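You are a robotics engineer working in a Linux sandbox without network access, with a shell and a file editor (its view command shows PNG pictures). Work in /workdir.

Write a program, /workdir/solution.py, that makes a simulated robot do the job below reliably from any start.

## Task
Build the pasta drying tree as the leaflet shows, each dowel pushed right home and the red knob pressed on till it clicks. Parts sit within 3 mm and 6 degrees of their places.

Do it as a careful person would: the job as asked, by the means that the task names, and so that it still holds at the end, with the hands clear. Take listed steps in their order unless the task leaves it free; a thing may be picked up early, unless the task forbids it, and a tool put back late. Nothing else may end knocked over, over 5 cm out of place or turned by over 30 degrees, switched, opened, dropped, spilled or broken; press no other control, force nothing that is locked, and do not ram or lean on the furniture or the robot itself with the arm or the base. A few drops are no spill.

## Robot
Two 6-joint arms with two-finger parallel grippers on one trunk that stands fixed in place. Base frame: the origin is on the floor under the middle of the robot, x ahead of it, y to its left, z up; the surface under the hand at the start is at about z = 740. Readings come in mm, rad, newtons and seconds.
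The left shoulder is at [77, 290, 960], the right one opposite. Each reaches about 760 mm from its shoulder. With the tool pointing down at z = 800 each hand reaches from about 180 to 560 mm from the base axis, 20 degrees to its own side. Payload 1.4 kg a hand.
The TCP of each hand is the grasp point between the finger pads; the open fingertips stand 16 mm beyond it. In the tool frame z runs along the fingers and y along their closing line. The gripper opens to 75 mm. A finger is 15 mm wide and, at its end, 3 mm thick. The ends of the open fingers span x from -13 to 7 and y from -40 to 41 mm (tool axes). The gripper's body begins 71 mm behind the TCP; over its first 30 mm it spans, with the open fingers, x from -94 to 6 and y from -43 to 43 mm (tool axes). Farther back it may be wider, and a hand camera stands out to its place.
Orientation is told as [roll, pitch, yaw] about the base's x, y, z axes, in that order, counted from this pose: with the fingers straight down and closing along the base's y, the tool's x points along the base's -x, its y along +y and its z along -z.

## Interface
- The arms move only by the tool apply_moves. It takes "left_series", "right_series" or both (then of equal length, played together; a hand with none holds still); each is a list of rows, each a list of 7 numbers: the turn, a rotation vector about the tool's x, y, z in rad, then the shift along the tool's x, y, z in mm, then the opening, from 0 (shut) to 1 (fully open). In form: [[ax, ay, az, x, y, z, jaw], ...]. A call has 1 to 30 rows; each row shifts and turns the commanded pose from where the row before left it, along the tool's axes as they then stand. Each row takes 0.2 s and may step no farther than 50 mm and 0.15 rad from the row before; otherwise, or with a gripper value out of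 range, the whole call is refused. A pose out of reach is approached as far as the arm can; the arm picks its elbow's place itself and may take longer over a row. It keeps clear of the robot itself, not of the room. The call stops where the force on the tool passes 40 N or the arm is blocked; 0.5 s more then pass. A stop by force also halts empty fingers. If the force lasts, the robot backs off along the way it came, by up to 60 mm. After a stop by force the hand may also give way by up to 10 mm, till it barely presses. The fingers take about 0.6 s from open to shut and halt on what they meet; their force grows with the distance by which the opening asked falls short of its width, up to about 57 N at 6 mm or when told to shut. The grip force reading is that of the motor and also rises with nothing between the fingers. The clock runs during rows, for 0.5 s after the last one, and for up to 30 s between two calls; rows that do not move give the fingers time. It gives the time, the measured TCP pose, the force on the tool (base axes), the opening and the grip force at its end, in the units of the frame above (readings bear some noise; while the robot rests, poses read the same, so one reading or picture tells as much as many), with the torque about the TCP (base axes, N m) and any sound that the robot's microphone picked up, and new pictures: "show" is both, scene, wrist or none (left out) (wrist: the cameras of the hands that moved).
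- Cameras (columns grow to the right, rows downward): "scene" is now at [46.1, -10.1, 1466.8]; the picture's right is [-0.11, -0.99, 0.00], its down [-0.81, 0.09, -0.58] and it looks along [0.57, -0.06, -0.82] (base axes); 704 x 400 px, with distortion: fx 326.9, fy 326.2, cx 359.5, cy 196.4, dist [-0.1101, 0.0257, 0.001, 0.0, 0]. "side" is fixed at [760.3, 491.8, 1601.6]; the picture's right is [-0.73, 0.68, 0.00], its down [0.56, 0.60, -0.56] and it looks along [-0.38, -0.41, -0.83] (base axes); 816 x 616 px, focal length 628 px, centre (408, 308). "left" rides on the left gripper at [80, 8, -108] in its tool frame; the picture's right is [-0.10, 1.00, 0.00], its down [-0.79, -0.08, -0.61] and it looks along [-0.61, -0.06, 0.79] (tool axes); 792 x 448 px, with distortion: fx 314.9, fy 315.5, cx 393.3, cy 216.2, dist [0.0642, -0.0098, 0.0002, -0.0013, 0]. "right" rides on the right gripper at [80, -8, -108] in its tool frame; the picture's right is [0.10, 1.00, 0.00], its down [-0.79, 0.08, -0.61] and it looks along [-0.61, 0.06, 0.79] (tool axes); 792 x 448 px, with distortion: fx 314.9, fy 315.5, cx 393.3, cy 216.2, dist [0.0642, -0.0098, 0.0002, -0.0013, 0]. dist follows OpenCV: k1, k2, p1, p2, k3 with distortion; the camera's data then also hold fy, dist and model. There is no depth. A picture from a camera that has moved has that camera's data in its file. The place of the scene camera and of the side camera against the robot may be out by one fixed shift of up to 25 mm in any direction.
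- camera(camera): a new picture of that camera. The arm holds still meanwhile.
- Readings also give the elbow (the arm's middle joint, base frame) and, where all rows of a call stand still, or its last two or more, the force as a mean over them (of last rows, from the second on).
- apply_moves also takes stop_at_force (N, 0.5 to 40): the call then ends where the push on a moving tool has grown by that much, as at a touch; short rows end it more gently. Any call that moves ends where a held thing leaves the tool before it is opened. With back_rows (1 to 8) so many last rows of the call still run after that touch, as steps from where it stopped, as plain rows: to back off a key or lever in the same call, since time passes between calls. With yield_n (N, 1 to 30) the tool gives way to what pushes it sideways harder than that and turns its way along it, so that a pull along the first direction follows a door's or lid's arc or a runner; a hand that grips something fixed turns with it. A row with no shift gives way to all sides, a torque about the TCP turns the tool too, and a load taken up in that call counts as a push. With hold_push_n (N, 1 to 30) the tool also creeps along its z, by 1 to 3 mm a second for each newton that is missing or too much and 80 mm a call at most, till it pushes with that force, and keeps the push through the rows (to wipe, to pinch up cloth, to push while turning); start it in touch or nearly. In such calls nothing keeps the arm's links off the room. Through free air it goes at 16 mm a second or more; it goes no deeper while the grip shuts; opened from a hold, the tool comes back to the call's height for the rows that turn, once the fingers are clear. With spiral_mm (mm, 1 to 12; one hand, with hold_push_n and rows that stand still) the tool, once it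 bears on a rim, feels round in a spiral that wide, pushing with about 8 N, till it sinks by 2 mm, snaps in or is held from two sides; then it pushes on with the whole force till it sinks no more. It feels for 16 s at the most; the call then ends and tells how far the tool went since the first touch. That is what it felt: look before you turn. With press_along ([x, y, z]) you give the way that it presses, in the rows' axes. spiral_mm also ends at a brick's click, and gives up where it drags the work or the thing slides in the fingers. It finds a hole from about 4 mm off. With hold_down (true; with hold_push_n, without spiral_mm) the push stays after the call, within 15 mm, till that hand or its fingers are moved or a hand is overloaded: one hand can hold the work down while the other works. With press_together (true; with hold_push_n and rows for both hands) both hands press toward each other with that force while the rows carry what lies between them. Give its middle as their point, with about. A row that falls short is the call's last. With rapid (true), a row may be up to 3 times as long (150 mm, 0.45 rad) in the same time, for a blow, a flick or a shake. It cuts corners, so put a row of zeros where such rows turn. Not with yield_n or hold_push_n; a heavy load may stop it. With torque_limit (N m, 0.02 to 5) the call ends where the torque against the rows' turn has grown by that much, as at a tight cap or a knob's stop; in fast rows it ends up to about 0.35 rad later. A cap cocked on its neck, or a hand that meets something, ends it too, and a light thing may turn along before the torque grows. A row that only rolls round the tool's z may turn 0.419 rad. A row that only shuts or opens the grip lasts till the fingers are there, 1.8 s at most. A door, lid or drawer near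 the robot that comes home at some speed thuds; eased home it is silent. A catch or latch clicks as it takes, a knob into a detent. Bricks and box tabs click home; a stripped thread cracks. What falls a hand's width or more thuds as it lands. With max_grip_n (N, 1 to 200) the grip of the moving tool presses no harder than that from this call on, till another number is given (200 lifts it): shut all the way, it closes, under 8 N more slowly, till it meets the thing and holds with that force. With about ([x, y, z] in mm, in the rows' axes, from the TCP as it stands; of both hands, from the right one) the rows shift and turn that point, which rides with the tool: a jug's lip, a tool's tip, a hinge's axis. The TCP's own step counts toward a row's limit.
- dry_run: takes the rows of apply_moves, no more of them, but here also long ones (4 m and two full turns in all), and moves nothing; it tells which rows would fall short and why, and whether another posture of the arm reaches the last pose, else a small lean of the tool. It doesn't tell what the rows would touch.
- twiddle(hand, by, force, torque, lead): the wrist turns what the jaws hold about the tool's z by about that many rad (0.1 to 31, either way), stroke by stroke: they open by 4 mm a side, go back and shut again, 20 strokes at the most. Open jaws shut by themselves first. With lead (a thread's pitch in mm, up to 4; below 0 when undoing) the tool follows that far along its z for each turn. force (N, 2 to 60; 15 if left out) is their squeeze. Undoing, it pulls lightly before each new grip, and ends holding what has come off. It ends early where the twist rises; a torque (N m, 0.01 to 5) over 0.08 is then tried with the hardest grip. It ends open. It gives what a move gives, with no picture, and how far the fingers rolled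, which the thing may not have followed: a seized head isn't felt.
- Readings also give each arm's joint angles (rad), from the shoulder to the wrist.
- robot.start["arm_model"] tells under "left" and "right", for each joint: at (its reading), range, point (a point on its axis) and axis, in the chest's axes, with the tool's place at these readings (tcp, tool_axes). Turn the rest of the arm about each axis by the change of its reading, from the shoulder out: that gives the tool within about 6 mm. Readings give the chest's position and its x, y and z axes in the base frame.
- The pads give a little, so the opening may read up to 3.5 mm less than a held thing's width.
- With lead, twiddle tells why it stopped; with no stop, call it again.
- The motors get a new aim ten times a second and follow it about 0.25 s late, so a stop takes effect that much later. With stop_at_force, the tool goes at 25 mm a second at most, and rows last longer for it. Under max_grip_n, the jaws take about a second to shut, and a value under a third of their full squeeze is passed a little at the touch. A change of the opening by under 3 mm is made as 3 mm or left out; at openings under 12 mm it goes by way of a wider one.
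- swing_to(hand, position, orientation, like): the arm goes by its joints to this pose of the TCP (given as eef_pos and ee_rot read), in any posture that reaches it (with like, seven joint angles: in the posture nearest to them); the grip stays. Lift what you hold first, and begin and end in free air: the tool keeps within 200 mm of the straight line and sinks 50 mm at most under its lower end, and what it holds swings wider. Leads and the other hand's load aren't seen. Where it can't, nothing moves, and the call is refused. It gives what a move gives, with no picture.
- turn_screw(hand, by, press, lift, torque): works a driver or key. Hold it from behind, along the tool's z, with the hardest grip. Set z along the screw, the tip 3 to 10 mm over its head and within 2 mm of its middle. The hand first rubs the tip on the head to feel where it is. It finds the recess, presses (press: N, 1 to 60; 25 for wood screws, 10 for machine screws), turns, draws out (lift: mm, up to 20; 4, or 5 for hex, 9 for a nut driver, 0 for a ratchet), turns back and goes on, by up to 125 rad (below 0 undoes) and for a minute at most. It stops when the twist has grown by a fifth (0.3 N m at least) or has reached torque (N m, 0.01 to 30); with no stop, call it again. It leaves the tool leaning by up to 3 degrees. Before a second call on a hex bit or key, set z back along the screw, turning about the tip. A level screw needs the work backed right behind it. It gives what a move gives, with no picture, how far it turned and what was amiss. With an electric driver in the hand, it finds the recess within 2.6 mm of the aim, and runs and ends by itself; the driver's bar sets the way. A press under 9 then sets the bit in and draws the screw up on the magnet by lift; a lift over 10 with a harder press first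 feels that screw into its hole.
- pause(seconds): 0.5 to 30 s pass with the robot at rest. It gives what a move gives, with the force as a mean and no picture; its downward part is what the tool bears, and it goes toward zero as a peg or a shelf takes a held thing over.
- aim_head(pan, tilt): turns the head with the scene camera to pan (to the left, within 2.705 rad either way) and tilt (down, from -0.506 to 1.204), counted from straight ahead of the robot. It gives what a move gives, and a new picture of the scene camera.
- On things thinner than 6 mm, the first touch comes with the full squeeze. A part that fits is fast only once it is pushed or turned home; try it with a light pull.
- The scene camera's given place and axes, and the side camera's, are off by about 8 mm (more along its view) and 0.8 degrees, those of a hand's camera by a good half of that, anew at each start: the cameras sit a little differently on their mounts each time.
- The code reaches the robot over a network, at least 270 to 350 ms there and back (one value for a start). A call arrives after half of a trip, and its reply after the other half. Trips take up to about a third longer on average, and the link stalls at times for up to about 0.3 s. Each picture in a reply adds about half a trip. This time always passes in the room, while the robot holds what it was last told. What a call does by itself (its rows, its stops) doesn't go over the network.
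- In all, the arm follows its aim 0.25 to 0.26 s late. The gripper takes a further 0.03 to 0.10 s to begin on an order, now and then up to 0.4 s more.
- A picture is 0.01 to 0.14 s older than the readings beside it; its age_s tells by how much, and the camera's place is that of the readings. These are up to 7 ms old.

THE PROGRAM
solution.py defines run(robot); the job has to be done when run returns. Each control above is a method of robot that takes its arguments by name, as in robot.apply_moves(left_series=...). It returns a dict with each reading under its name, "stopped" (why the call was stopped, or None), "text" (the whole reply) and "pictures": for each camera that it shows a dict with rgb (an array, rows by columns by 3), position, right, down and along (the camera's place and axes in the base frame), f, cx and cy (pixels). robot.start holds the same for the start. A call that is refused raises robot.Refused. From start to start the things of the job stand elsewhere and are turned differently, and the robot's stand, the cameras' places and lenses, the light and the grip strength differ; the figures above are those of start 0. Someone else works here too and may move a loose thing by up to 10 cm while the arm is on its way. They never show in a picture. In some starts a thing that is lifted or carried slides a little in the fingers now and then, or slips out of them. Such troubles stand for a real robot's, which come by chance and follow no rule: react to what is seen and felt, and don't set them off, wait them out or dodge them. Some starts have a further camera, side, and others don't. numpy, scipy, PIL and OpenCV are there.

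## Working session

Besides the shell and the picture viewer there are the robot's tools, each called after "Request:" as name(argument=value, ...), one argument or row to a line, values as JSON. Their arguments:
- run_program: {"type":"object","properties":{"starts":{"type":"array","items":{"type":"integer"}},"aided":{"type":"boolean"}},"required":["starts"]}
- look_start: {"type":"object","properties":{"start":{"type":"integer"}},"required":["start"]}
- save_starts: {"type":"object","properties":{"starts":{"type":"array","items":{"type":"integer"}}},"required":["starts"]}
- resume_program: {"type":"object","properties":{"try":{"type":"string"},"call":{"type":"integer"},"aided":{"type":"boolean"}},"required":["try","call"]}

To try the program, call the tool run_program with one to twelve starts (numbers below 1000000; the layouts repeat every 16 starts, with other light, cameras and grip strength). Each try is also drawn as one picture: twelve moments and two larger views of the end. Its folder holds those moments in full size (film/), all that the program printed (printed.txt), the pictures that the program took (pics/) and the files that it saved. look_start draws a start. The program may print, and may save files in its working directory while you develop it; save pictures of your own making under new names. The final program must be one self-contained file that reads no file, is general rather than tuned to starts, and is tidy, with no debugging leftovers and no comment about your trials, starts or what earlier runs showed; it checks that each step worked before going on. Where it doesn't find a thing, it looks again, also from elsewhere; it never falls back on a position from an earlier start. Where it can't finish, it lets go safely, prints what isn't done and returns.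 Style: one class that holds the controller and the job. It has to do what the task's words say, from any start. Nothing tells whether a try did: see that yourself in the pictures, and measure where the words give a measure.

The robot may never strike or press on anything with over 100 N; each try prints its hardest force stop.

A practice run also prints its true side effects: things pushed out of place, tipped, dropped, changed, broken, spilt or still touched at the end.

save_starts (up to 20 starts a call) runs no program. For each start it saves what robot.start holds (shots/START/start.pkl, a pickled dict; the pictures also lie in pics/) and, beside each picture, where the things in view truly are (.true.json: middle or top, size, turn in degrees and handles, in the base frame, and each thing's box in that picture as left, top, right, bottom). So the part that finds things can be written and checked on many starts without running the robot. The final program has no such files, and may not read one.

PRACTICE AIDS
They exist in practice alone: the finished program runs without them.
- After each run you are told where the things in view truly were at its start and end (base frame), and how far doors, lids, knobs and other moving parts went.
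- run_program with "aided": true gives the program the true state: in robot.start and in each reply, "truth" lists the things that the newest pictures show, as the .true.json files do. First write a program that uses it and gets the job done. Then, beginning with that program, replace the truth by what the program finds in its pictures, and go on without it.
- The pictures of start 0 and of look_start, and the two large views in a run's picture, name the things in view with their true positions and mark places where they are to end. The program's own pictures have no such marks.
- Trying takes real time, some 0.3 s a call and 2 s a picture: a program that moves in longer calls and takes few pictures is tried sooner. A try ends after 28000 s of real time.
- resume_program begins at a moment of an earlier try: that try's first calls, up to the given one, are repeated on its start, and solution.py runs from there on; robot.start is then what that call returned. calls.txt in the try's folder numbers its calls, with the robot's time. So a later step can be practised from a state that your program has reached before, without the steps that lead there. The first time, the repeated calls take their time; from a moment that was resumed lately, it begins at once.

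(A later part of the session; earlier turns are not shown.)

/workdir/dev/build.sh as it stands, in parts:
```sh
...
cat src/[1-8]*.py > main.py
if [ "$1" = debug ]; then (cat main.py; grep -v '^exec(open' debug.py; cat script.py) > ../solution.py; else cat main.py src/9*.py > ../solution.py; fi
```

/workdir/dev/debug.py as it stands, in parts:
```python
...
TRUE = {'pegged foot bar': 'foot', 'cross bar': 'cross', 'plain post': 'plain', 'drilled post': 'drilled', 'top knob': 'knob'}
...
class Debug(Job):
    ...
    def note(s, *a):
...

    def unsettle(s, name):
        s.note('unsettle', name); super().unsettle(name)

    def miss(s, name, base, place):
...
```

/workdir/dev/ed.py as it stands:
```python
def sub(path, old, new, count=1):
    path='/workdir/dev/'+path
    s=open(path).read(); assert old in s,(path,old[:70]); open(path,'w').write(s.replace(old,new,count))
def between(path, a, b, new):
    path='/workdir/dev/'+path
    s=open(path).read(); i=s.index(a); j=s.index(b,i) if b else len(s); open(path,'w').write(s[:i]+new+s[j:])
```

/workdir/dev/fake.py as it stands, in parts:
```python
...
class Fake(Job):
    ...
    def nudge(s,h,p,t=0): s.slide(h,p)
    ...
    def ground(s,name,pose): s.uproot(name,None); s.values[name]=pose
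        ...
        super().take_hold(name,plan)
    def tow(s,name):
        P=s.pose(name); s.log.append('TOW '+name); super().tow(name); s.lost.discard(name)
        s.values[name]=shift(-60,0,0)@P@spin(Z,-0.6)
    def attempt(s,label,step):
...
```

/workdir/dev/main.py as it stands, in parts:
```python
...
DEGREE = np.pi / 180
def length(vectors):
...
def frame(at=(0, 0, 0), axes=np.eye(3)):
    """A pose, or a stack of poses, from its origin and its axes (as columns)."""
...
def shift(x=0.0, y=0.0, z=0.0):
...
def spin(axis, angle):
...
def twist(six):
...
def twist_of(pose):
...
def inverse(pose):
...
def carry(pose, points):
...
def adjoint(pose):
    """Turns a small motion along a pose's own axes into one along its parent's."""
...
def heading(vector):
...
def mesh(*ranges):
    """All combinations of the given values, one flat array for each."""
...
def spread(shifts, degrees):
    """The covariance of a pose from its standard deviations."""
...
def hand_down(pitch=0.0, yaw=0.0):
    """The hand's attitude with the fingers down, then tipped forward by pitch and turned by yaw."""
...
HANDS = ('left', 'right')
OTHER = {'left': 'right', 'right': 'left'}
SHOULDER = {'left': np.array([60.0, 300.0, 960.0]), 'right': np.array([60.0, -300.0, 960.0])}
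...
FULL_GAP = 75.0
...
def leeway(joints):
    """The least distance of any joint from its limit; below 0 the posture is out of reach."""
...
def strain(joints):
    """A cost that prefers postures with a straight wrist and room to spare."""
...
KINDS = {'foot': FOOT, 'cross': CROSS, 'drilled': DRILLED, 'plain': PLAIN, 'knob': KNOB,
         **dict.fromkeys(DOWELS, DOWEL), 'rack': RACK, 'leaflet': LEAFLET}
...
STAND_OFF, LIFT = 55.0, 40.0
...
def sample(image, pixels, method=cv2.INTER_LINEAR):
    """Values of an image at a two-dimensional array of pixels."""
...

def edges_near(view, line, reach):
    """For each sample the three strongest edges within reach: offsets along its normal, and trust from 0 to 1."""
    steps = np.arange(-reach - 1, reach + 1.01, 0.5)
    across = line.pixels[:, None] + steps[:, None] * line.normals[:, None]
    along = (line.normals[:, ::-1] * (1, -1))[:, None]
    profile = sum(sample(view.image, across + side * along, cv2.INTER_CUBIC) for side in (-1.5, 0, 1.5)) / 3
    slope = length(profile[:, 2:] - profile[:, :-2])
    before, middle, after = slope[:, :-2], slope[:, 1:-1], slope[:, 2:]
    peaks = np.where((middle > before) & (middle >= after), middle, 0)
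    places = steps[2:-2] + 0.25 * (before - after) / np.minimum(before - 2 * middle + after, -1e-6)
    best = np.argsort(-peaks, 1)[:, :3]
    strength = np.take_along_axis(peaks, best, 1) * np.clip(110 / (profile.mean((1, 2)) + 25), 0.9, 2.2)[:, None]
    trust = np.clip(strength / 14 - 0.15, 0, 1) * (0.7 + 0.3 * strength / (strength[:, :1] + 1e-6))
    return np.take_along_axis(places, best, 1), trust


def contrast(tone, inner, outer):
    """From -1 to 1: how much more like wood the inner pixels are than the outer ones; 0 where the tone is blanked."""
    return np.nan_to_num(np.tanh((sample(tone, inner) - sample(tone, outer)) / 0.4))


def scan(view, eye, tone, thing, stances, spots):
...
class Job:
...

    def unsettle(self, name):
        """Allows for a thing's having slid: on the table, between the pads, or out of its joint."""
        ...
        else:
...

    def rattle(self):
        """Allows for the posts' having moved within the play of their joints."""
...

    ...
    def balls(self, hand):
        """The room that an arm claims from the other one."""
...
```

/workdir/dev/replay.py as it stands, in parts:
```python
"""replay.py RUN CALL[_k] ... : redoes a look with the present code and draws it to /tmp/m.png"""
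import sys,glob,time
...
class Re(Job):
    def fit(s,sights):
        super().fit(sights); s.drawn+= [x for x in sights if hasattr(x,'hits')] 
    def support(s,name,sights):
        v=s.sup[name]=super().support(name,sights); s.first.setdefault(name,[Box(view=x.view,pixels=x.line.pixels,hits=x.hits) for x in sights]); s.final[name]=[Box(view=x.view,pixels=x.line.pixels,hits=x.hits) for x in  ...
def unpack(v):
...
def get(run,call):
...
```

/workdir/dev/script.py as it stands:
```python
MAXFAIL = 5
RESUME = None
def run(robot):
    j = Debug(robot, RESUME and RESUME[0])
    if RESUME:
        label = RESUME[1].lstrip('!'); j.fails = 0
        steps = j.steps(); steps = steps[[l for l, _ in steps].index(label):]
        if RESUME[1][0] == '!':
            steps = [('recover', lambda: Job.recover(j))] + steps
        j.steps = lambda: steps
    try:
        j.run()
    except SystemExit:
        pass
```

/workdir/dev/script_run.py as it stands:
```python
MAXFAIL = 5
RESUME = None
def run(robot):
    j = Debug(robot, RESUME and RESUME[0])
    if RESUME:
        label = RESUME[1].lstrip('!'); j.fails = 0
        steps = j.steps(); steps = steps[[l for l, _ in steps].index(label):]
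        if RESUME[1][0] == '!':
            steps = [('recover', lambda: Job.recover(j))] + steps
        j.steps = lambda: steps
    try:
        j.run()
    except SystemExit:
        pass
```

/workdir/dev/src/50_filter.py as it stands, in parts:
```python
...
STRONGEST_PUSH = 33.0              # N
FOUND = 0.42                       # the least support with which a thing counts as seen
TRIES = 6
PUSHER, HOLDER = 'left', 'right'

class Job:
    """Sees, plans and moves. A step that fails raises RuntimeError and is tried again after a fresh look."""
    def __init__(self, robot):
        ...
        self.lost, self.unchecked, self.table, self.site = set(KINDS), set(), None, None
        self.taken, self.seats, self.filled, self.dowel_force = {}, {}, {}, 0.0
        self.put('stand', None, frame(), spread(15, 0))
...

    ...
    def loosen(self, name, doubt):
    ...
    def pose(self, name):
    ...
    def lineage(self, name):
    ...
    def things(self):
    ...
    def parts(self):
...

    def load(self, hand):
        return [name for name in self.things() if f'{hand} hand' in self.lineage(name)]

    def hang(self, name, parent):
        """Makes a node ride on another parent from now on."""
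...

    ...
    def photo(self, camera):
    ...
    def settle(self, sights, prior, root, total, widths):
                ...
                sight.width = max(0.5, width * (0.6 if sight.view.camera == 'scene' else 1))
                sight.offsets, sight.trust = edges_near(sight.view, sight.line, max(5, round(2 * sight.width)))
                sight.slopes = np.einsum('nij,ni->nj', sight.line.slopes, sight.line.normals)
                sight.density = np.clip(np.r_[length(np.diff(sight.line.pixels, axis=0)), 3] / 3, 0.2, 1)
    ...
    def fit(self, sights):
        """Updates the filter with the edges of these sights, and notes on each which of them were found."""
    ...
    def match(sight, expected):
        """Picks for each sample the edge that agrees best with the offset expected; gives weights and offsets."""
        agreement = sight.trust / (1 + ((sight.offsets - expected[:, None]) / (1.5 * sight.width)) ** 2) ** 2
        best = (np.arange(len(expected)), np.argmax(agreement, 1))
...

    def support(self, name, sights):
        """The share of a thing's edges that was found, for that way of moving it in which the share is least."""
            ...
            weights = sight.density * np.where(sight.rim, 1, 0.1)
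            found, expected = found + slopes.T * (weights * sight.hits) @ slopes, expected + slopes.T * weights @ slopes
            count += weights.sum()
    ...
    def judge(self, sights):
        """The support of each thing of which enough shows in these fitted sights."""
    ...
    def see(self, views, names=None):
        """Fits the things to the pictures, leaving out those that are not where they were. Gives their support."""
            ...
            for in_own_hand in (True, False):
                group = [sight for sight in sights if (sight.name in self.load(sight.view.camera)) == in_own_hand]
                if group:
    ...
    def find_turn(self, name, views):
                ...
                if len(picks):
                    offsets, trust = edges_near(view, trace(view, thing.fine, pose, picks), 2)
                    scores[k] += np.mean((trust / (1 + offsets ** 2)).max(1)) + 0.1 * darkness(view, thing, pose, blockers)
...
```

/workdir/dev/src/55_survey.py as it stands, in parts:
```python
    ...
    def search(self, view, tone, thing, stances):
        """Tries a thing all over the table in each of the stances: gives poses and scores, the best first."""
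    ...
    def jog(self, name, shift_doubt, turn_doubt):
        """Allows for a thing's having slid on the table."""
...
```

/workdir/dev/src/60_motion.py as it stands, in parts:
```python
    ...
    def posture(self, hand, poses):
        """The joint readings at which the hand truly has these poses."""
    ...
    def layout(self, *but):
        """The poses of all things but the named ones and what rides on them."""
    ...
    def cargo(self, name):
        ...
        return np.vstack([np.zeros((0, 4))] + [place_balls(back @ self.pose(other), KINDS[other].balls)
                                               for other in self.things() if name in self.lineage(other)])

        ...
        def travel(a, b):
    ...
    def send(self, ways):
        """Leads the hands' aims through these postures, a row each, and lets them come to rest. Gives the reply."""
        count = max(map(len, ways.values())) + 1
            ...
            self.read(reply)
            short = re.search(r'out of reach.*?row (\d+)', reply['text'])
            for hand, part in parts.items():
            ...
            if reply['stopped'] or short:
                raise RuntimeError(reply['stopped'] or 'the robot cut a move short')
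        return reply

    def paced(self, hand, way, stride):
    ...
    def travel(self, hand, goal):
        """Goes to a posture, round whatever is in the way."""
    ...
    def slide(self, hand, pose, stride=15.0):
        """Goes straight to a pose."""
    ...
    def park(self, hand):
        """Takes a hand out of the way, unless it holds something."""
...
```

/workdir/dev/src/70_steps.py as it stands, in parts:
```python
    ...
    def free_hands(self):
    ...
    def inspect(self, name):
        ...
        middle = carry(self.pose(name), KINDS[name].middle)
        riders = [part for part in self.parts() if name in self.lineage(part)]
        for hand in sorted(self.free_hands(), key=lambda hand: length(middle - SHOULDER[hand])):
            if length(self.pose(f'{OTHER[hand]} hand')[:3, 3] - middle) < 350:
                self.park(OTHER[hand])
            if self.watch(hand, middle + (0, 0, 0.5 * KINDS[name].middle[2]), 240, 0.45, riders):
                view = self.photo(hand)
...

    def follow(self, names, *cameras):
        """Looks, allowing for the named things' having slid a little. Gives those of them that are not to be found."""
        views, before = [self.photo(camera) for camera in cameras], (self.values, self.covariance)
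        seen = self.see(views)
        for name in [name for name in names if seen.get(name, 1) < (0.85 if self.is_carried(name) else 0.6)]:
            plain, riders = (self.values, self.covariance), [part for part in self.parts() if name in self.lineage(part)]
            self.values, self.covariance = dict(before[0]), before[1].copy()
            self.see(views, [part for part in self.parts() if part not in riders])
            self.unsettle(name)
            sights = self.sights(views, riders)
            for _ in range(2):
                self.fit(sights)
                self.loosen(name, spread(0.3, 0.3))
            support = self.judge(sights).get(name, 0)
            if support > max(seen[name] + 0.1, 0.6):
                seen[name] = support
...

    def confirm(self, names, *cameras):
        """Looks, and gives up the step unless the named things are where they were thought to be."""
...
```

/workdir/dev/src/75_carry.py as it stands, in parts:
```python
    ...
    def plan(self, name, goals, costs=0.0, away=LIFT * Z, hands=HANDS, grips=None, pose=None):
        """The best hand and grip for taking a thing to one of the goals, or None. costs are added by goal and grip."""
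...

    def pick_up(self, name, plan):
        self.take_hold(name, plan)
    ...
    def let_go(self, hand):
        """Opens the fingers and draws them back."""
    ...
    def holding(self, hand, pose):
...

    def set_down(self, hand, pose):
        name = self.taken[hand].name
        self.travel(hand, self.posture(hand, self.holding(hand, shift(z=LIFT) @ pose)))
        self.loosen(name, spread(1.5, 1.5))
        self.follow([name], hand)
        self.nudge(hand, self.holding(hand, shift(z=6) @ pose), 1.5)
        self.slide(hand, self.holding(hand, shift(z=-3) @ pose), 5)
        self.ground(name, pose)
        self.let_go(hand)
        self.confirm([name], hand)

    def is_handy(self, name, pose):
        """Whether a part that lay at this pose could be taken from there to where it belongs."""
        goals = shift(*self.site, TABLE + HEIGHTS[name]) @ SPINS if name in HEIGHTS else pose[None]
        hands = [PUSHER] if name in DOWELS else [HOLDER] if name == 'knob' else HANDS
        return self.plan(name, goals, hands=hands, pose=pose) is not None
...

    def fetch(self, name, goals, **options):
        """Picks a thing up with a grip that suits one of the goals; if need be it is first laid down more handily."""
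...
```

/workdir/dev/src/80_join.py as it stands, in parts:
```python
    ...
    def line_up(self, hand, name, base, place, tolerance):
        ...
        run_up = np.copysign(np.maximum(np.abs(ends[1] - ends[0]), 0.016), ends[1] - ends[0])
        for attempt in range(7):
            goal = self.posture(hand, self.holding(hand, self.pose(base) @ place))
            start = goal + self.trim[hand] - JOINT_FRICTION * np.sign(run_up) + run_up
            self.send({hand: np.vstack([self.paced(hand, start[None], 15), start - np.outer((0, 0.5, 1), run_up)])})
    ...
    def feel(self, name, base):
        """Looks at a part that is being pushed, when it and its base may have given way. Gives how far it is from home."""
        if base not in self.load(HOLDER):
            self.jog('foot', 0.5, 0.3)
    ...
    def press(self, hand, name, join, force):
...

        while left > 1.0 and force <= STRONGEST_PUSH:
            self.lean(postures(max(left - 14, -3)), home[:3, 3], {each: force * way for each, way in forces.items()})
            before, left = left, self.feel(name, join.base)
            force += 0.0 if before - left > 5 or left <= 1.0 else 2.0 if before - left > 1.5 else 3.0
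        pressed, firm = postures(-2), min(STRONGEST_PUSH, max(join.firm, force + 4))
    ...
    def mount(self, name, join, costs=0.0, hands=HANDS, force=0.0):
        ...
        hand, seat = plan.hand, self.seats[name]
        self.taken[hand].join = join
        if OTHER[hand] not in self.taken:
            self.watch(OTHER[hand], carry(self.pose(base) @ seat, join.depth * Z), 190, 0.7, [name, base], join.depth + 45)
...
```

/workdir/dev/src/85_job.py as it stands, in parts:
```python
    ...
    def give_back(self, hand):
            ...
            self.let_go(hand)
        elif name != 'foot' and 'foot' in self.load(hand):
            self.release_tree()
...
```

View /tmp/m.png

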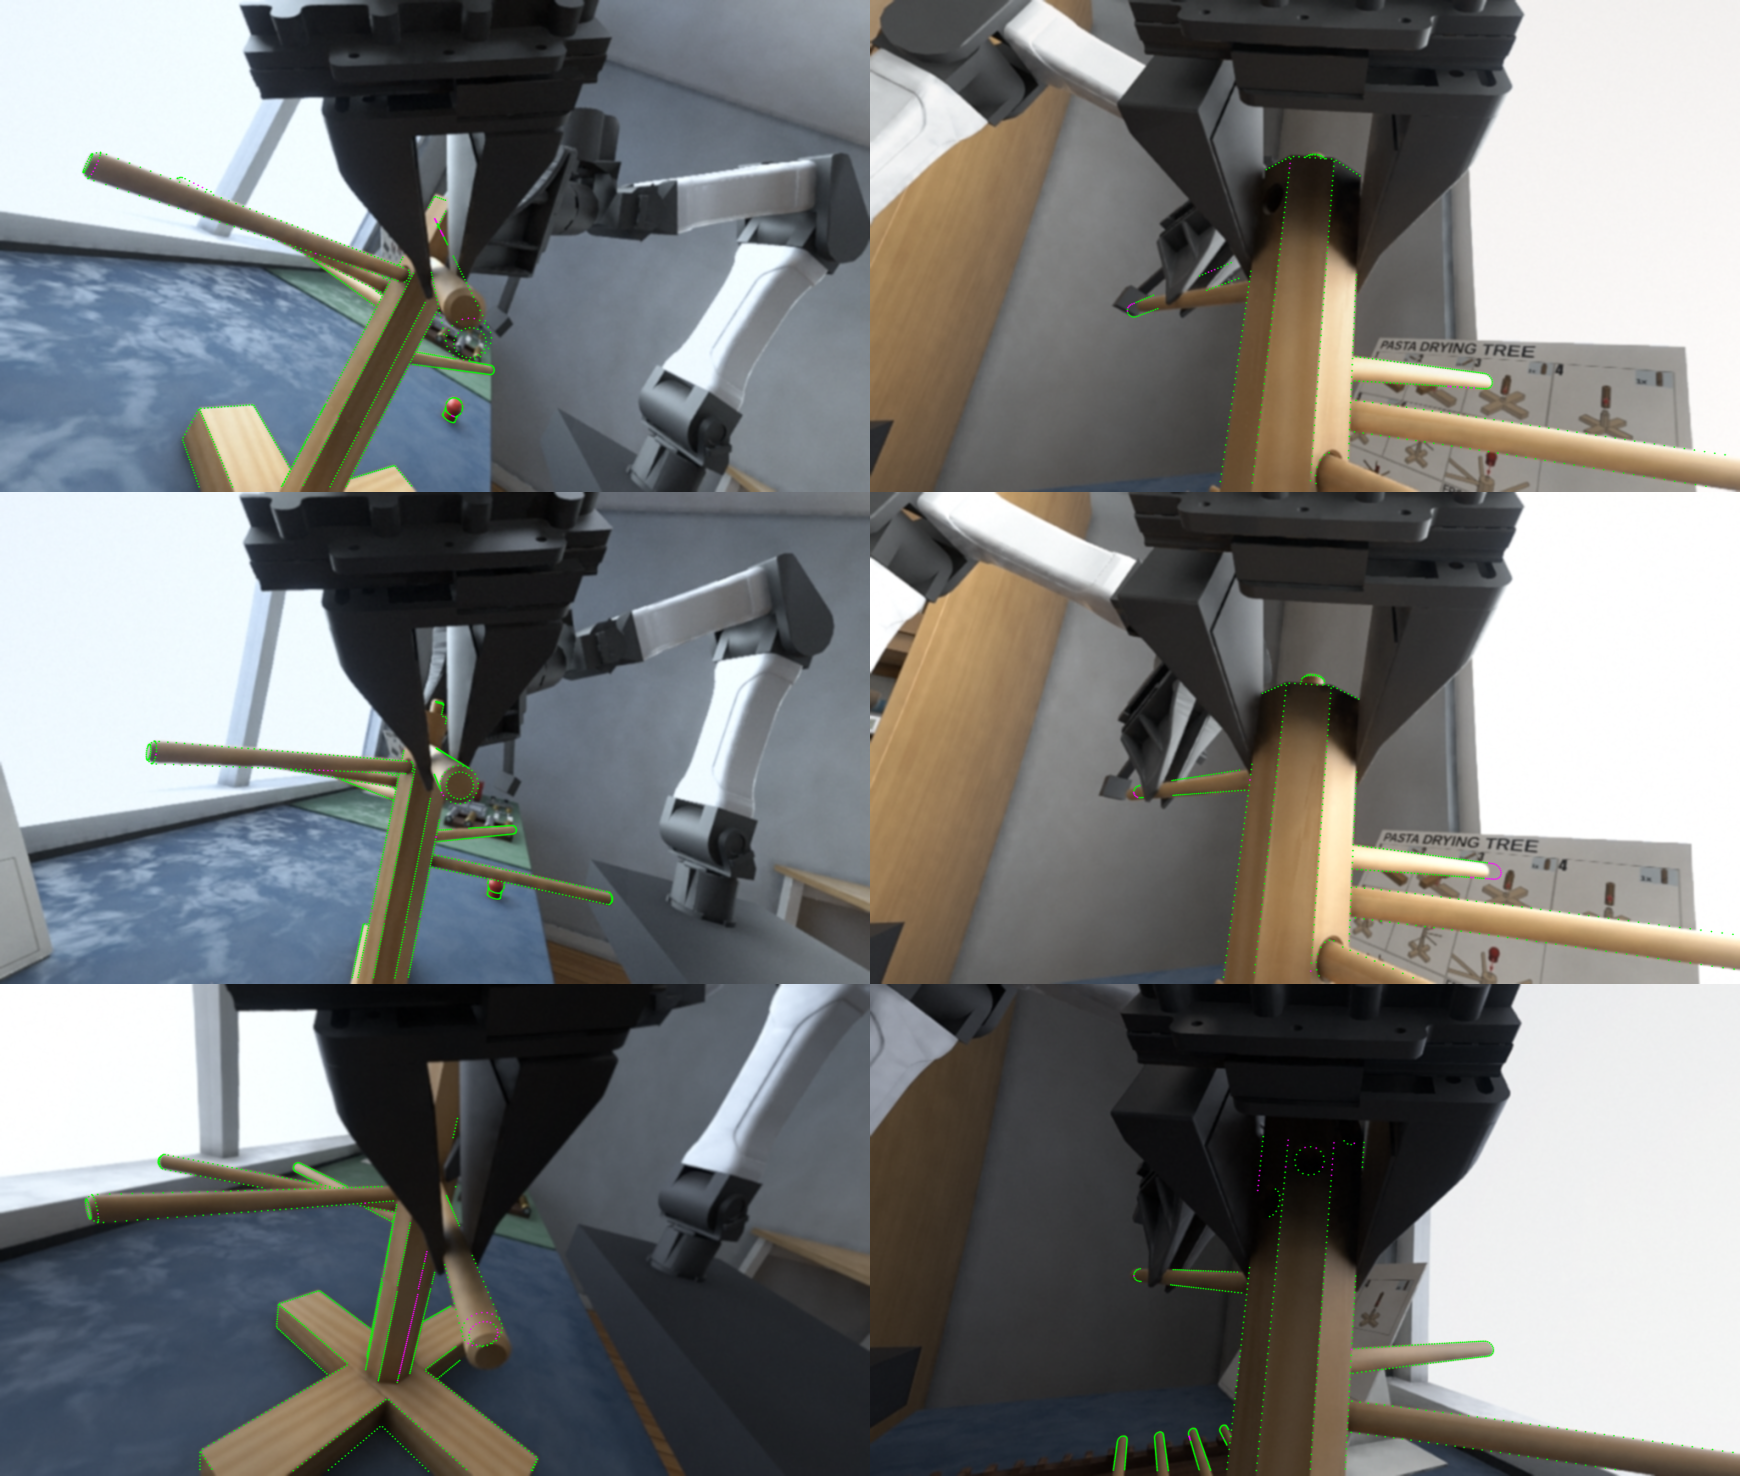

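```bash
cd /workdir/dev; cat > /tmp/e3.py <<'EOF'
import sys; sys.path.insert(0,'/workdir/dev')
from ed import *
between('src/40_pictures.py',"def edges_near(","def contrast(",'''def edges_near(view, line, reach):
    """For each sample the three strongest edges within reach.

    Gives their offsets along its normal and, from 0 to 1, how clear they are and how much like wood on their inner side.
    """
    steps = np.arange(-reach - 2, reach + 2.01, 0.5)
    across = line.pixels[:, None] + steps[:, None] * line.normals[:, None]
    along = (line.normals[:, ::-1] * (1, -1))[:, None]
    profile = sum(sample(view.image, across + side * along, cv2.INTER_CUBIC) for side in (-1.5, 0, 1.5)).clip(0) / 3
    slope = length(profile[:, 4:-2] - profile[:, 2:-4])
    before, middle, after = slope[:, :-2], slope[:, 1:-1], slope[:, 2:]
    peaks = np.where((middle > before) & (middle >= after), middle, 0)
    places = steps[4:-4] + 0.25 * (before - after) / np.minimum(before - 2 * middle + after, -1e-6)
    warmth = np.log((profile[:, :-8, 0] + 5) / (profile[:, :-8, 2] + 5))
    peaks, places, warmth = (np.take_along_axis(values, np.argsort(-peaks, 1)[:, :3], 1) for values in (peaks, places, warmth))
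    strength = peaks * np.clip(110 / (profile.mean((1, 2)) + 25), 0.9, 2.2)[:, None]
    trust = np.clip(strength / 14 - 0.15, 0, 1) * (0.7 + 0.3 * strength / (strength[:, :1] + 1e-6))
    return places, trust, np.clip(0.3 + 3.5 * warmth, 0.3, 1)


''')
sub('src/50_filter.py',"""                sight.offsets, sight.trust = edges_near(sight.view, sight.line, max(5, round(2 * sight.width)))
""","""                sight.offsets, sight.clear, wooden = edges_near(sight.view, sight.line, max(5, round(2 * sight.width)))
                sight.trust = sight.clear * (wooden if sight.name in KINDS else 1)
""")
sub('src/50_filter.py',"offsets, trust = edges_near(view, trace","offsets, trust, _ = edges_near(view, trace")
between('src/50_filter.py',"        agreement = sight.trust /","    def support(",'''        sight.errors = np.abs(sight.offsets - expected[:, None])
        agreement = sight.trust / (1 + (sight.errors / (1.5 * sight.width)) ** 2) ** 2
        best = (np.arange(len(expected)), np.argmax(agreement, 1))
        return agreement[best] * sight.density / max(1.0, sight.width) ** 2, sight.offsets[best]

    @staticmethod
    def merit(sights):
        """How closely the fitted silhouettes lie on edges of wood, from 0 to 1, in the view in which they do so least."""
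        shown = [sight for sight in sights if len(sight.picks)]
        return min(((sight.density * sight.rim @ (sight.trust / (1 + (sight.errors / 2) ** 4)).max(1) + 3)
                    / (sight.density @ sight.rim + 5) for sight in shown), default=0.0)

''')
sub('src/50_filter.py',"""            found, expected = found + slopes.T * (weights * sight.hits) @ slopes""","""            hits = np.any((sight.errors < np.clip(2.5 * sight.line.scale, 2, 5)[:, None]) & (sight.clear > 0.15), 1)
            found, expected = found + slopes.T * (weights * hits) @ slopes""")
between('src/55_survey.py',"    def unsettle(","    def rattle(",'''    def refit(self, name, views):
        """Looks for a held part that may have slid between the pads, from several first guesses. Gives its support."""
        sights, values, covariance, fits = self.sights(views, [name]), self.values, self.covariance, []
        lengthwise = spread(np.where(KINDS[name].boxes[0][1] > 40, 6, 0.3), 0.3)
        for turn, slack in [(0, 0)] + [(turn, 1) for turn in np.arange(-18, 19, 6) * DEGREE]:
            self.values, self.covariance = {**values, name: spin(Y, turn) @ values[name]}, covariance.copy()
            turned = adjoint(inverse(self.values[name]))
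            for doubt in (turned @ spread((6, 0.5, 6), (1, 4, 1)) @ turned.T, lengthwise):
                self.loosen(name, slack * doubt)
                self.fit(sights)
            fits.append((self.merit(sights) - 0.04 * slack, self.judge(sights).get(name, 1), self.values, self.covariance))
            if not slack and fits[0][0] > SURE:
                break
        _, support, self.values, self.covariance = max(fits, key=lambda fit: fit[0])
        return support

''')
sub('src/50_filter.py',"TRIES = 6\n","SURE = 0.75\nTRIES = 6\n")
sub('replay.py',"""        super().fit(sights); s.drawn+= [x for x in sights if hasattr(x,'hits')] ""","""        super().fit(sights)
        for x in sights:
            if len(x.picks): x.hits=(x.trust/(1+(x.errors/2)**4)).max(1)>0.25""")
EOF
python3 /tmp/e3.py; ./build.sh debug; cat > slid.py <<'EOF'
"""slid.py RUN...: does refit() recover from slides in the fingers?"""
from replay import *
from multiprocessing import Pool
import main; main.SURE=2
class V(Job):
    def merit(s,sights):
        m=Job.merit(sights); n=sights[0].name
        s.log.append((m,carry(inverse(s.pose(s.base))@s.pose(n),KINDS[n].balls[:,:3]),[(x.view.camera==s.own,x.density*x.rim,x.trust,x.errors,x.line.scale,
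            contrast(x.view.tone,*[(x.line.pixels+k*x.line.normals*np.maximum(1.5,2*x.line.scale)[:,None])[None] for k in (-1,1)])[0]) for x in sights if len(x.picks)],s.judge(sights).get(n,1))); return m
def one(f):
    d=pickle.load(open(f,'rb')); S=d['state']
    held=[(h,b.name) for h,b in S['taken'].items() if S['parents'][b.name]==h+' hand' and S['parents'].get('plain')!=b.name]
    if not held or 'start3/see_02' in f: return []
    h,n=held[0]; views=[unpack(v) for v in d['views']]; tag=f.split('/')[-2][4:]+':'+f.split('see_')[1][:-4]
    def run(change):
        j=V.__new__(V); j.__dict__.update(pickle.loads(pickle.dumps(S))); j.log=[]; j.own=h
        j.base=h+' hand'
        j.values[n]=change@j.values[n]; j.see(views,[p for p in j.parts() if p!=n]); j.refit(n,views); return j.log
    rng=np.random.default_rng(int(f.split('_')[-2])); six=np.r_[rng.normal(0,5),0,rng.normal(0,5),0,rng.choice([-1,1])*rng.uniform(2,18)*DEGREE,0]
    return [(tag,n,len(views),run(frame()),run(twist(six)))]
if __name__=='__main__':
    fs=sorted(sum([glob.glob(f'/workdir/runs/{r}*/see_*_1.pkl') for r in sys.argv[2:]],[]))[::int(sys.argv[1])]
    with Pool(2) as p: R=sum(p.map(one,fs,4),[])
    pickle.dump(R,open('slid.pkl','wb'))
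EOF
cat > slid2.py <<'EOF'
from off import *
R=pickle.load(open('slid.pkl','rb'))
def agree(t,e,w): return (t/(1+(e/w)**4)).max(1)
M={'min':lambda L:L[0],
 'mean':lambda L:np.mean([(d@agree(t,e,2)+3)/(d.sum()+5) for o,d,t,e,s,c in L[2]] or [0]),
 'pool':lambda L:(sum(d@agree(t,e,2) for o,d,t,e,s,c in L[2])+3)/(sum(d.sum() for o,d,t,e,s,c in L[2])+5),
 'pool1':lambda L:(sum(d@agree(t,e,1.2) for o,d,t,e,s,c in L[2])+3)/(sum(d.sum() for o,d,t,e,s,c in L[2])+5),
 'poolc':lambda L:(sum(d@(0.7*agree(t,e,1.5)+0.3*c) for o,d,t,e,s,c in L[2])+3)/(sum(d.sum() for o,d,t,e,s,c in L[2])+10),
 'pools':lambda L:0.8*(sum(d@agree(t,e,1.5) for o,d,t,e,s,c in L[2])+3)/(sum(d.sum() for o,d,t,e,s,c in L[2])+10)+0.2*L[3],
}
print(len(R),'reachable by some guess',np.mean([min(length(L[1]-r[3][0][1]).max() for L in r[4])<3 for r in R]))
for k,m in M.items():
    t=[m(r[3][0]) for r in R]; w=[m(r[4][0]) for r in R if length(r[4][0][1]-r[3][0][1]).max()>4]
    print(k,'true',np.percentile(t,[1,5,20,50]),'wrong',np.percentile(w,[50,80,95,99]))
    for pen in (0.02,0.05):
      for nv in (1,2):
        Q=[r for r in R if r[2]==nv]
        pick=lambda Ls:max(range(len(Ls)),key=lambda i:m(Ls[i])-pen*(i>0))
        e0=[length(r[3][pick(r[3])][1]-r[3][0][1]).max() for r in Q]; e1=[length(r[4][pick(r[4])][1]-r[3][0][1]).max() for r in Q]
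        print('   ',pen,nv,len(Q),'spoiled',sum(e>3 for e in e0),'not recovered',sum(e>3 for e in e1),[(r[0],r[1][:5],round(e)) for r,e in zip(Q,e1) if e>3][:12] if k=='pools' and pen==.05 else '')
EOF
export OMP_NUM_THREADS=1 OPENBLAS_NUM_THREADS=1; time python3 slid.py 3 032; python3 slid2.py
```

```text
114 reachable by some guess 0.9736842105263158
min true [0.62 0.65 0.75 0.83] wrong [0.25 0.43 0.74 0.82]
    0.02 1 23 spoiled 1 not recovered 4 
    0.02 2 91 spoiled 1 not recovered 5 
    0.05 1 23 spoiled 1 not recovered 4 
    0.05 2 91 spoiled 1 not recovered 6 
mean true [0.71 0.75 0.8  0.87] wrong [0.35 0.51 0.75 0.82]
    0.02 1 23 spoiled 1 not recovered 4 
    0.02 2 91 spoiled 0 not recovered 3 
    0.05 1 23 spoiled 1 not recovered 4 
    0.05 2 91 spoiled 0 not recovered 3 
pool true [0.72 0.75 0.82 0.88] wrong [0.35 0.51 0.75 0.82]
    0.02 1 23 spoiled 1 not recovered 4 
    0.02 2 91 spoiled 0 not recovered 3 
    0.05 1 23 spoiled 1 not recovered 4 
    0.05 2 91 spoiled 0 not recovered 3 
pool1 true [0.62 0.66 0.76 0.84] wrong [0.25 0.43 0.7  0.73]
    0.02 1 23 spoiled 1 not recovered 3 
    0.02 2 91 spoiled 0 not recovered 4 
    0.05 1 23 spoiled 1 not recovered 3 
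    0.05 2 91 spoiled 0 not recovered 4 
poolc true [0.56 0.6  0.66 0.77] wrong [0.28 0.41 0.7  0.73]
    0.02 1 23 spoiled 1 not recovered 2 
    0.02 2 91 spoiled 0 not recovered 3 
    0.05 1 23 spoiled 1 not recovered 3 
    0.05 2 91 spoiled 0 not recovered 3 
pools true [0.71 0.72 0.77 0.86] wrong [0.3  0.44 0.72 0.75]
    0.02 1 23 spoiled 1 not recovered 3 
    0.02 2 91 spoiled 0 not recovered 4 
    0.05 1 23 spoiled 1 not recovered 4 [('start0:0054_1', 'cross', 3), ('start0:0470_1', 'dowel', 39), ('start2:0262_1', 'dowel', 5), ('start5:0222_1', 'knob', 3)]
    0.05 2 91 spoiled 0 not recovered 4 [('start0:0242_1', 'dowel', 8), ('start0:0587_1', 'dowel', 6), ('start0:0605_1', 'dowel', 7), ('start1:0083_1', 'cross', 3)]
real	6m3.923s
user	11m38.742s
sys	0m18.083s
```

```bash
cd /workdir/dev; cat > /tmp/e4.py <<'EOF'
import sys; sys.path.insert(0,'/workdir/dev')
from ed import *
between('src/50_filter.py',"""        \"\"\"How closely the fitted""","    def support(",'''        """How closely the fitted silhouettes lie on edges of wood, from 0 to 1."""
        shown = [sight for sight in sights if len(sight.picks)]
        found = sum(sight.density * sight.rim @ (sight.trust / (1 + (sight.errors / 2) ** 4)).max(1) for sight in shown)
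        return (found + 3) / (sum(sight.density @ sight.rim for sight in shown) + 5)

''')
sub('src/50_filter.py',"SURE = 0.75\n","")
between('src/55_survey.py',"            if not slack and fits[0][0] > SURE:","    def rattle(",'''            if fits[0][0] > 0.78:
                break
        _, support, *best = max(fits, key=lambda fit: fit[0])
        self.values, self.covariance = best if support > FOUND else (values, covariance)
        return support

''')
sub('src/55_survey.py',"""            for doubt in (turned @ spread((6, 0.5, 6), (1, 4, 1)) @ turned.T, lengthwise):
                self.loosen(name, slack * doubt)
""","""            for doubt in (turned @ spread((6, 0.5, 6), (1, 4, 1)) @ turned.T, lengthwise) if slack else [0]:
                self.loosen(name, doubt)
""")
sub('src/55_survey.py',"        for turn, slack in [(0, 0)]","        for turn, slack in [(0, 0)]")
sub('src/55_survey.py',"""        lengthwise = spread(""","""        if not sights:
            return 1.0
        lengthwise = spread(""")
between('src/70_steps.py',"    def follow(","    def confirm(",'''    def follow(self, names, *cameras):
        """Looks, allowing for the named things' having slid a little. Gives those of them that are not to be found."""
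        views = [self.photo(camera) for camera in cameras]
        carried = [name for name in names if self.parents[name] not in (None, *KINDS) and self.riders(name) == [name]]
        seen = self.see(views, [part for part in self.parts() if part not in carried])
        for name in [name for name in names if seen.get(name, 1) <= FOUND]:
            if self.parents[name] is None:
                self.jog(name, 10, 6)
            else:
                self.loosen(name, spread(6, 7))
            seen.update(self.see(views, self.riders(name)))
        seen.update({name: self.refit(name, views) for name in carried})
        return [name for name in names if seen.get(name, 1) <= FOUND]

''')
sub('src/70_steps.py',"        riders = [part for part in self.parts() if name in self.lineage(part)]\n","")
sub('src/70_steps.py',"240, 0.45, riders)","240, 0.45, self.riders(name))")
between('src/50_filter.py',"    def load(self, hand):","    def hang(",'''    def riders(self, name):
        """The things that ride on a hand or on a thing, that thing included."""
        return [other for other in self.things() if name in self.lineage(other)]

''')
sub('src/50_filter.py',"self.load(sight.view.camera)","self.riders(f'{sight.view.camera} hand')")
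sub('src/60_motion.py',"""                                               for other in self.things() if name in self.lineage(other)])""","""                                               for other in self.riders(name)])""")
sub('src/80_join.py',"if base not in self.load(HOLDER):","if self.parents['foot'] is None:")
sub('src/85_job.py',"elif name != 'foot' and 'foot' in self.load(hand):","elif self.riders(name) != [name]:")
# snap
sub('src/60_motion.py',"""            short = re.search""","""            self.snapped |= bool(re.search('heard:.*(snap|click)', reply['text']))
            short = re.search""")
sub('src/60_motion.py',"come to rest. Gives the reply.","come to rest.")
sub('src/60_motion.py',"""                raise RuntimeError(reply['stopped'] or 'the robot cut a move short')
        return reply
""","""                raise RuntimeError(reply['stopped'] or 'the robot cut a move short')
""")
sub('src/50_filter.py',"self.taken, self.seats, self.filled, self.dowel_force = {}, {}, {}, 0.0","self.taken, self.seats, self.filled, self.dowel_force, self.snapped = {}, {}, {}, 0.0, False")
sub('src/80_join.py',"""        while left > 1.0 and force <= STRONGEST_PUSH:""","""        def there():
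            return self.snapped if name == 'knob' else left <= 1.0

        while not there() and force <= STRONGEST_PUSH:""")
sub('src/80_join.py',"before - left > 5 or left <= 1.0 else","before - left > 5 or there() else")
sub('src/80_join.py',"""        self.taken[hand].join = join
""","""        self.taken[hand].join, self.snapped = join, False
""")
# grip check
sub('src/80_join.py',"""        for attempt in range(7):
            goal =""","""        for attempt in range(7):
            self.check_grip(hand, self.pose(base) @ self.seats[name])
            goal =""")
sub('src/75_carry.py',"""    def pick_up(""",'''    def can_put(self, hand, poses):
        """At which of these poses the hand can leave the thing that it holds, as that now lies in the fingers."""
        held = self.taken[hand]
        joints = self.posture(hand, self.holding(hand, poses))
        return self.room(hand, joints, held.plan.opening, self.layout(held.name)) > 0

    def check_grip(self, hand, pose):
        """Gives up the step if a thing has slid so far in the fingers that it cannot be put at this pose."""
        held = self.taken[hand]
        slid = twist_of(self.values[held.name] @ held.plan.grip)
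        if length(slid * (1, 1, 1, 50, 50, 50)) > 6 and not self.can_put(hand, pose):
            raise RuntimeError(f'the {KINDS[held.name].label} has slid too far in the fingers')

    def pick_up(''')
between('src/75_carry.py',"    def set_down(","    def is_handy(",'''    def set_down(self, hand, pose):
        """Puts a held thing down. One that has slid too far for that is righted by its touching down."""
        held = self.taken[hand]
        self.travel(hand, self.posture(hand, shift(z=LIFT) @ pose @ held.plan.grip))
        self.loosen(held.name, spread(1.5, 1.5))
        self.follow([held.name], hand)
        goal = self.holding(hand, pose) if self.can_put(hand, pose) else pose @ held.plan.grip
        self.nudge(hand, shift(z=6) @ goal, 1.5)
        self.slide(hand, shift(z=-3) @ goal, 5)
        self.follow([held.name], hand)
        self.ground(held.name, pose)
        self.let_go(hand)
        self.confirm([held.name], hand)

''')
between('src/75_carry.py',"    def tow(","    def fetch(",'''    def hooks(self, hand, name, end):
        """The best way for a fingertip to get behind one end of a bar and draw it nearer: its cost and its poses."""
        pose, (centre, half) = self.pose(name), KINDS[name].boxes[0]
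        outward = end * pose[:3, np.argmax(half)]
        far = np.cross(Z, outward) * np.sign(np.cross(Z, outward) @ (pose[:3, 3] - SHOULDER[hand]))
        corner = carry(pose, centre[:3, 3]) + half.max() * outward + np.median(half) * far
        insets, sides, yaws, pitches, rolls = mesh((-4, 0, 6, 15), (-1, 1), *(np.arange(*span) * DEGREE for span in (
            (-42, 43, 7), (30, 81, 5), (-75, 76, 15))))
        holds = (frame(corner + 16 * far - np.outer(insets, outward)) @ hand_down(pitches, heading(corner - SHOULDER[hand]) + yaws)
                 @ spin(Z, rolls) @ shift(-2, sides * (FULL_GAP / 2 + 1), -13))
        moves = np.array([14 * outward + LIFT * Z, 14 * outward, 0 * Z, -30 * far - 22 * outward, -130 * far - 50 * outward])
        reached = np.flatnonzero(leeway(self.posture(hand, frame(moves[:2, None]) @ holds)).min(0) > 0.03)
        reached = reached[self.room(hand, self.posture(hand, holds[reached]), FULL_GAP, {name: pose}) > 0]
        ways = frame(moves[:, None]) @ holds[reached]
        joints = self.posture(hand, ways)
        room = self.room(hand, joints, FULL_GAP, self.layout(name)).min(0)
        costs = np.where(room > 4, strain(joints).mean(0) + np.clip(10 - room, 0, None) / 4 - insets[reached] / 5, np.inf)
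        return (costs.min(), hand, inverse(pose) @ ways[:, np.argmin(costs)]) if len(costs) else (np.inf, hand, None)

    def tow(self, name):
        """Draws a bar that no hand can grip nearer, with a fingertip hooked behind one of its ends."""
        ways = [self.hooks(hand, name, end) for hand in self.free_hands() for end in (-1, 1) if name in ('foot', 'cross')]
        cost, hand, way = min(ways, key=lambda entry: entry[0], default=(np.inf, None, None))
        if not np.isfinite(cost):
            raise RuntimeError(f'no hand reaches the {KINDS[name].label}')
        self.park(OTHER[hand])
        self.jaw[hand] = FULL_GAP
        self.travel(hand, self.posture(hand, self.pose(name) @ way[0]))
        self.confirm([name], hand)
        self.nudge(hand, self.pose(name) @ way[1], 1.5)
        self.confirm([name], hand)
        way = self.pose(name) @ way
        self.lost.add(name)
        for pose in (*way[2:], shift(z=LIFT) @ way[-1]):
            self.slide(hand, pose, 8)

''')
sub('debug.py',"""    def unsettle(s, name):
        s.note('unsettle', name); super().unsettle(name)
""","""    def refit(s, name, views):
        s.merits = []; t = time.time(); v = super().refit(name, views)
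        s.note('refit', name, f'{v:.2f} merit', ' '.join(f'{100*m:.0f}' for m in s.merits), f'{time.time() - t:.1f}s')
        return v

    def merit(s, sights):
        s.merits.append(Job.merit(sights)); return s.merits[-1]

    def tow(s, name):
        s.note('TOW', name); super().tow(name); s.note('true', [t for t in s.robot.truth or [] if TRUE.get(t['name']) == name])
""")
sub('fake.py',"s.values[name]=shift(-60,0,0)@P@spin(Z,-0.6)","s.values[name]=shift(-25,0,0)@P@spin(Z,0.6*np.sign(max(HANDS,key=lambda h:s.pose(h+' hand')[0,3])=='left' or -1))")
EOF
python3 /tmp/e4.py; grep -n "self.load(" src/*; ./build.sh debug; cat > hook.py <<'EOF'
from off import *
import sys,time
j=load('032_start9/state_0103.pkl'); name='cross'; pose=j.pose(name)
for dx in (-12,0,15,30):
  j.values[name]=shift(dx)@pose
  for hand in HANDS:
    for end in (-1,1):
        t=time.time(); c,h,w=j.hooks(hand,name,end)
        if np.isfinite(c):
            W=j.pose(name)@w; print(dx,hand,end,'%.2f'%c,W[2,:3,3],'z axis',W[2,:3,2],'y axis',W[2,:3,1],j.posture(hand,W[2]),'%.1fs'%(time.time()-t))
import resource; print(resource.getrusage(0).ru_maxrss//1024)
EOF
python3 hook.py; grep -E "lean|snap" ../runs/032_start2/notes.txt | awk '{printf "%s ", $5}'; echo;  grep -E "lean|snap" ../runs/032_start0/notes.txt | awk '{printf "%s ", $5}'
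```

```text
-12 right -1 -0.95 [ 746.74 -108.88  791.22] z axis [ 0.8   0.43 -0.42] y axis [0.09 0.61 0.78] [ 0.17  1.4   0.74 -0.13 -0.3   0.89] 0.1s
0 right -1 0.16 [ 758.63 -106.49  786.04] z axis [ 0.88  0.22 -0.42] y axis [0.12 0.76 0.64] [ 0.24  1.39  0.75 -0.16 -0.01  0.77] 0.1s
15 right -1 1.56 [ 771.09 -107.1   785.95] z axis [ 0.91  0.22 -0.34] y axis [0.07 0.74 0.66] [ 0.24  1.46  0.69 -0.25 -0.01  0.77] 0.1s
115
8 8 8 6 8 11 11 15 9 11 14 17 19 19 23 17 17 21 15 15 15 17 17 21 15 15 19 13 15 17 17 17 19 23 17 17 17 21 15 15 15 15 18 22 3 6 snap'] 9 12 15 18 22 
8 8 2 5 9 6 6 10 6 6 10 6 6 10 6 8 11 14 14 14 16 20 14 18 12 12 16 10 12 12 12 15 15 19 13 13 13 13 15 19 2 5 8 11 snap'] 14 17 20 23 27 
```

```bash
cd /workdir/dev; ls; wc -l src/*; cat rs.sh build.sh last.sh fk.sh
```

```text
base.py
build.sh
cal.pkl
cal2.pkl
cal3.py
debug.py
dims.py
dry.py
dry2.py
dry3.py
dry4.py
dry5.py
dry6.py
ed.py
fake.py
fin.py
fingerfit.py
fingerfit2.py
fitlib.py
fk.sh
hist.py
hook.py
kin.py
last.sh
lay.py
main.py
mon.sh
mont.py
mounts.pkl
off.py
pair.py
replay.py
rs.sh
script.py
script_dowel.py
script_mount.py
script_push.py
script_run.py
slid.pkl
slid.py
slid1.py
slid2.py
src
src_v1
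survey_test.py
t.py
t2.py
t3.py
t4.py
verd.pkl
verd.py
verd2.py
vis.py
zoom.py
   98 src/10_geometry.py
  100 src/20_robot.py
  203 src/30_shapes.py
  148 src/40_pictures.py
  311 src/50_filter.py
  145 src/55_survey.py
  202 src/60_motion.py
   89 src/70_steps.py
  194 src/75_carry.py
  167 src/80_join.py
  114 src/85_job.py
    3 src/90_run.py
 1774 total
#!/bin/bash
# rs.sh RUN CALL LABEL : build for resuming; without arguments a whole run
cd /workdir/dev; cp script_run.py script.py
[ -n "$1" ] && sed -i "s|^RESUME = None|RESUME = ('$1/state_$(printf %04d $2).pkl', '$3')|" script.py
./build.sh debug
#!/bin/bash
# build.sh [debug]
cd /workdir/dev
cat src/[1-8]*.py > main.py
if [ "$1" = debug ]; then (cat main.py; grep -v '^exec(open' debug.py; cat script.py) > ../solution.py; else cat main.py src/9*.py > ../solution.py; fi
#!/bin/bash
# last.sh [from-call] [grep -v pattern]: notes of the newest run
cd /workdir/runs; d=$(ls -d [0-9]* | tail -1); echo $d
awk -v f=${1:-0} '{n=substr($1,2)+0; if (substr($1,1,1)!="[" || n>=f) print}' $d/notes.txt | grep -Ev "${2:-^$}" | sed -E 's/ d[0-9]=([4-9][0-9]|100)//g' | cut -c1-220
#!/bin/bash
export OMP_NUM_THREADS=1 OPENBLAS_NUM_THREADS=1
echo "$@" | tr ' ' '\n' | xargs -P2 -n1 timeout 280 python3 fake.py | grep -v '^Not done' | sort -n
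```

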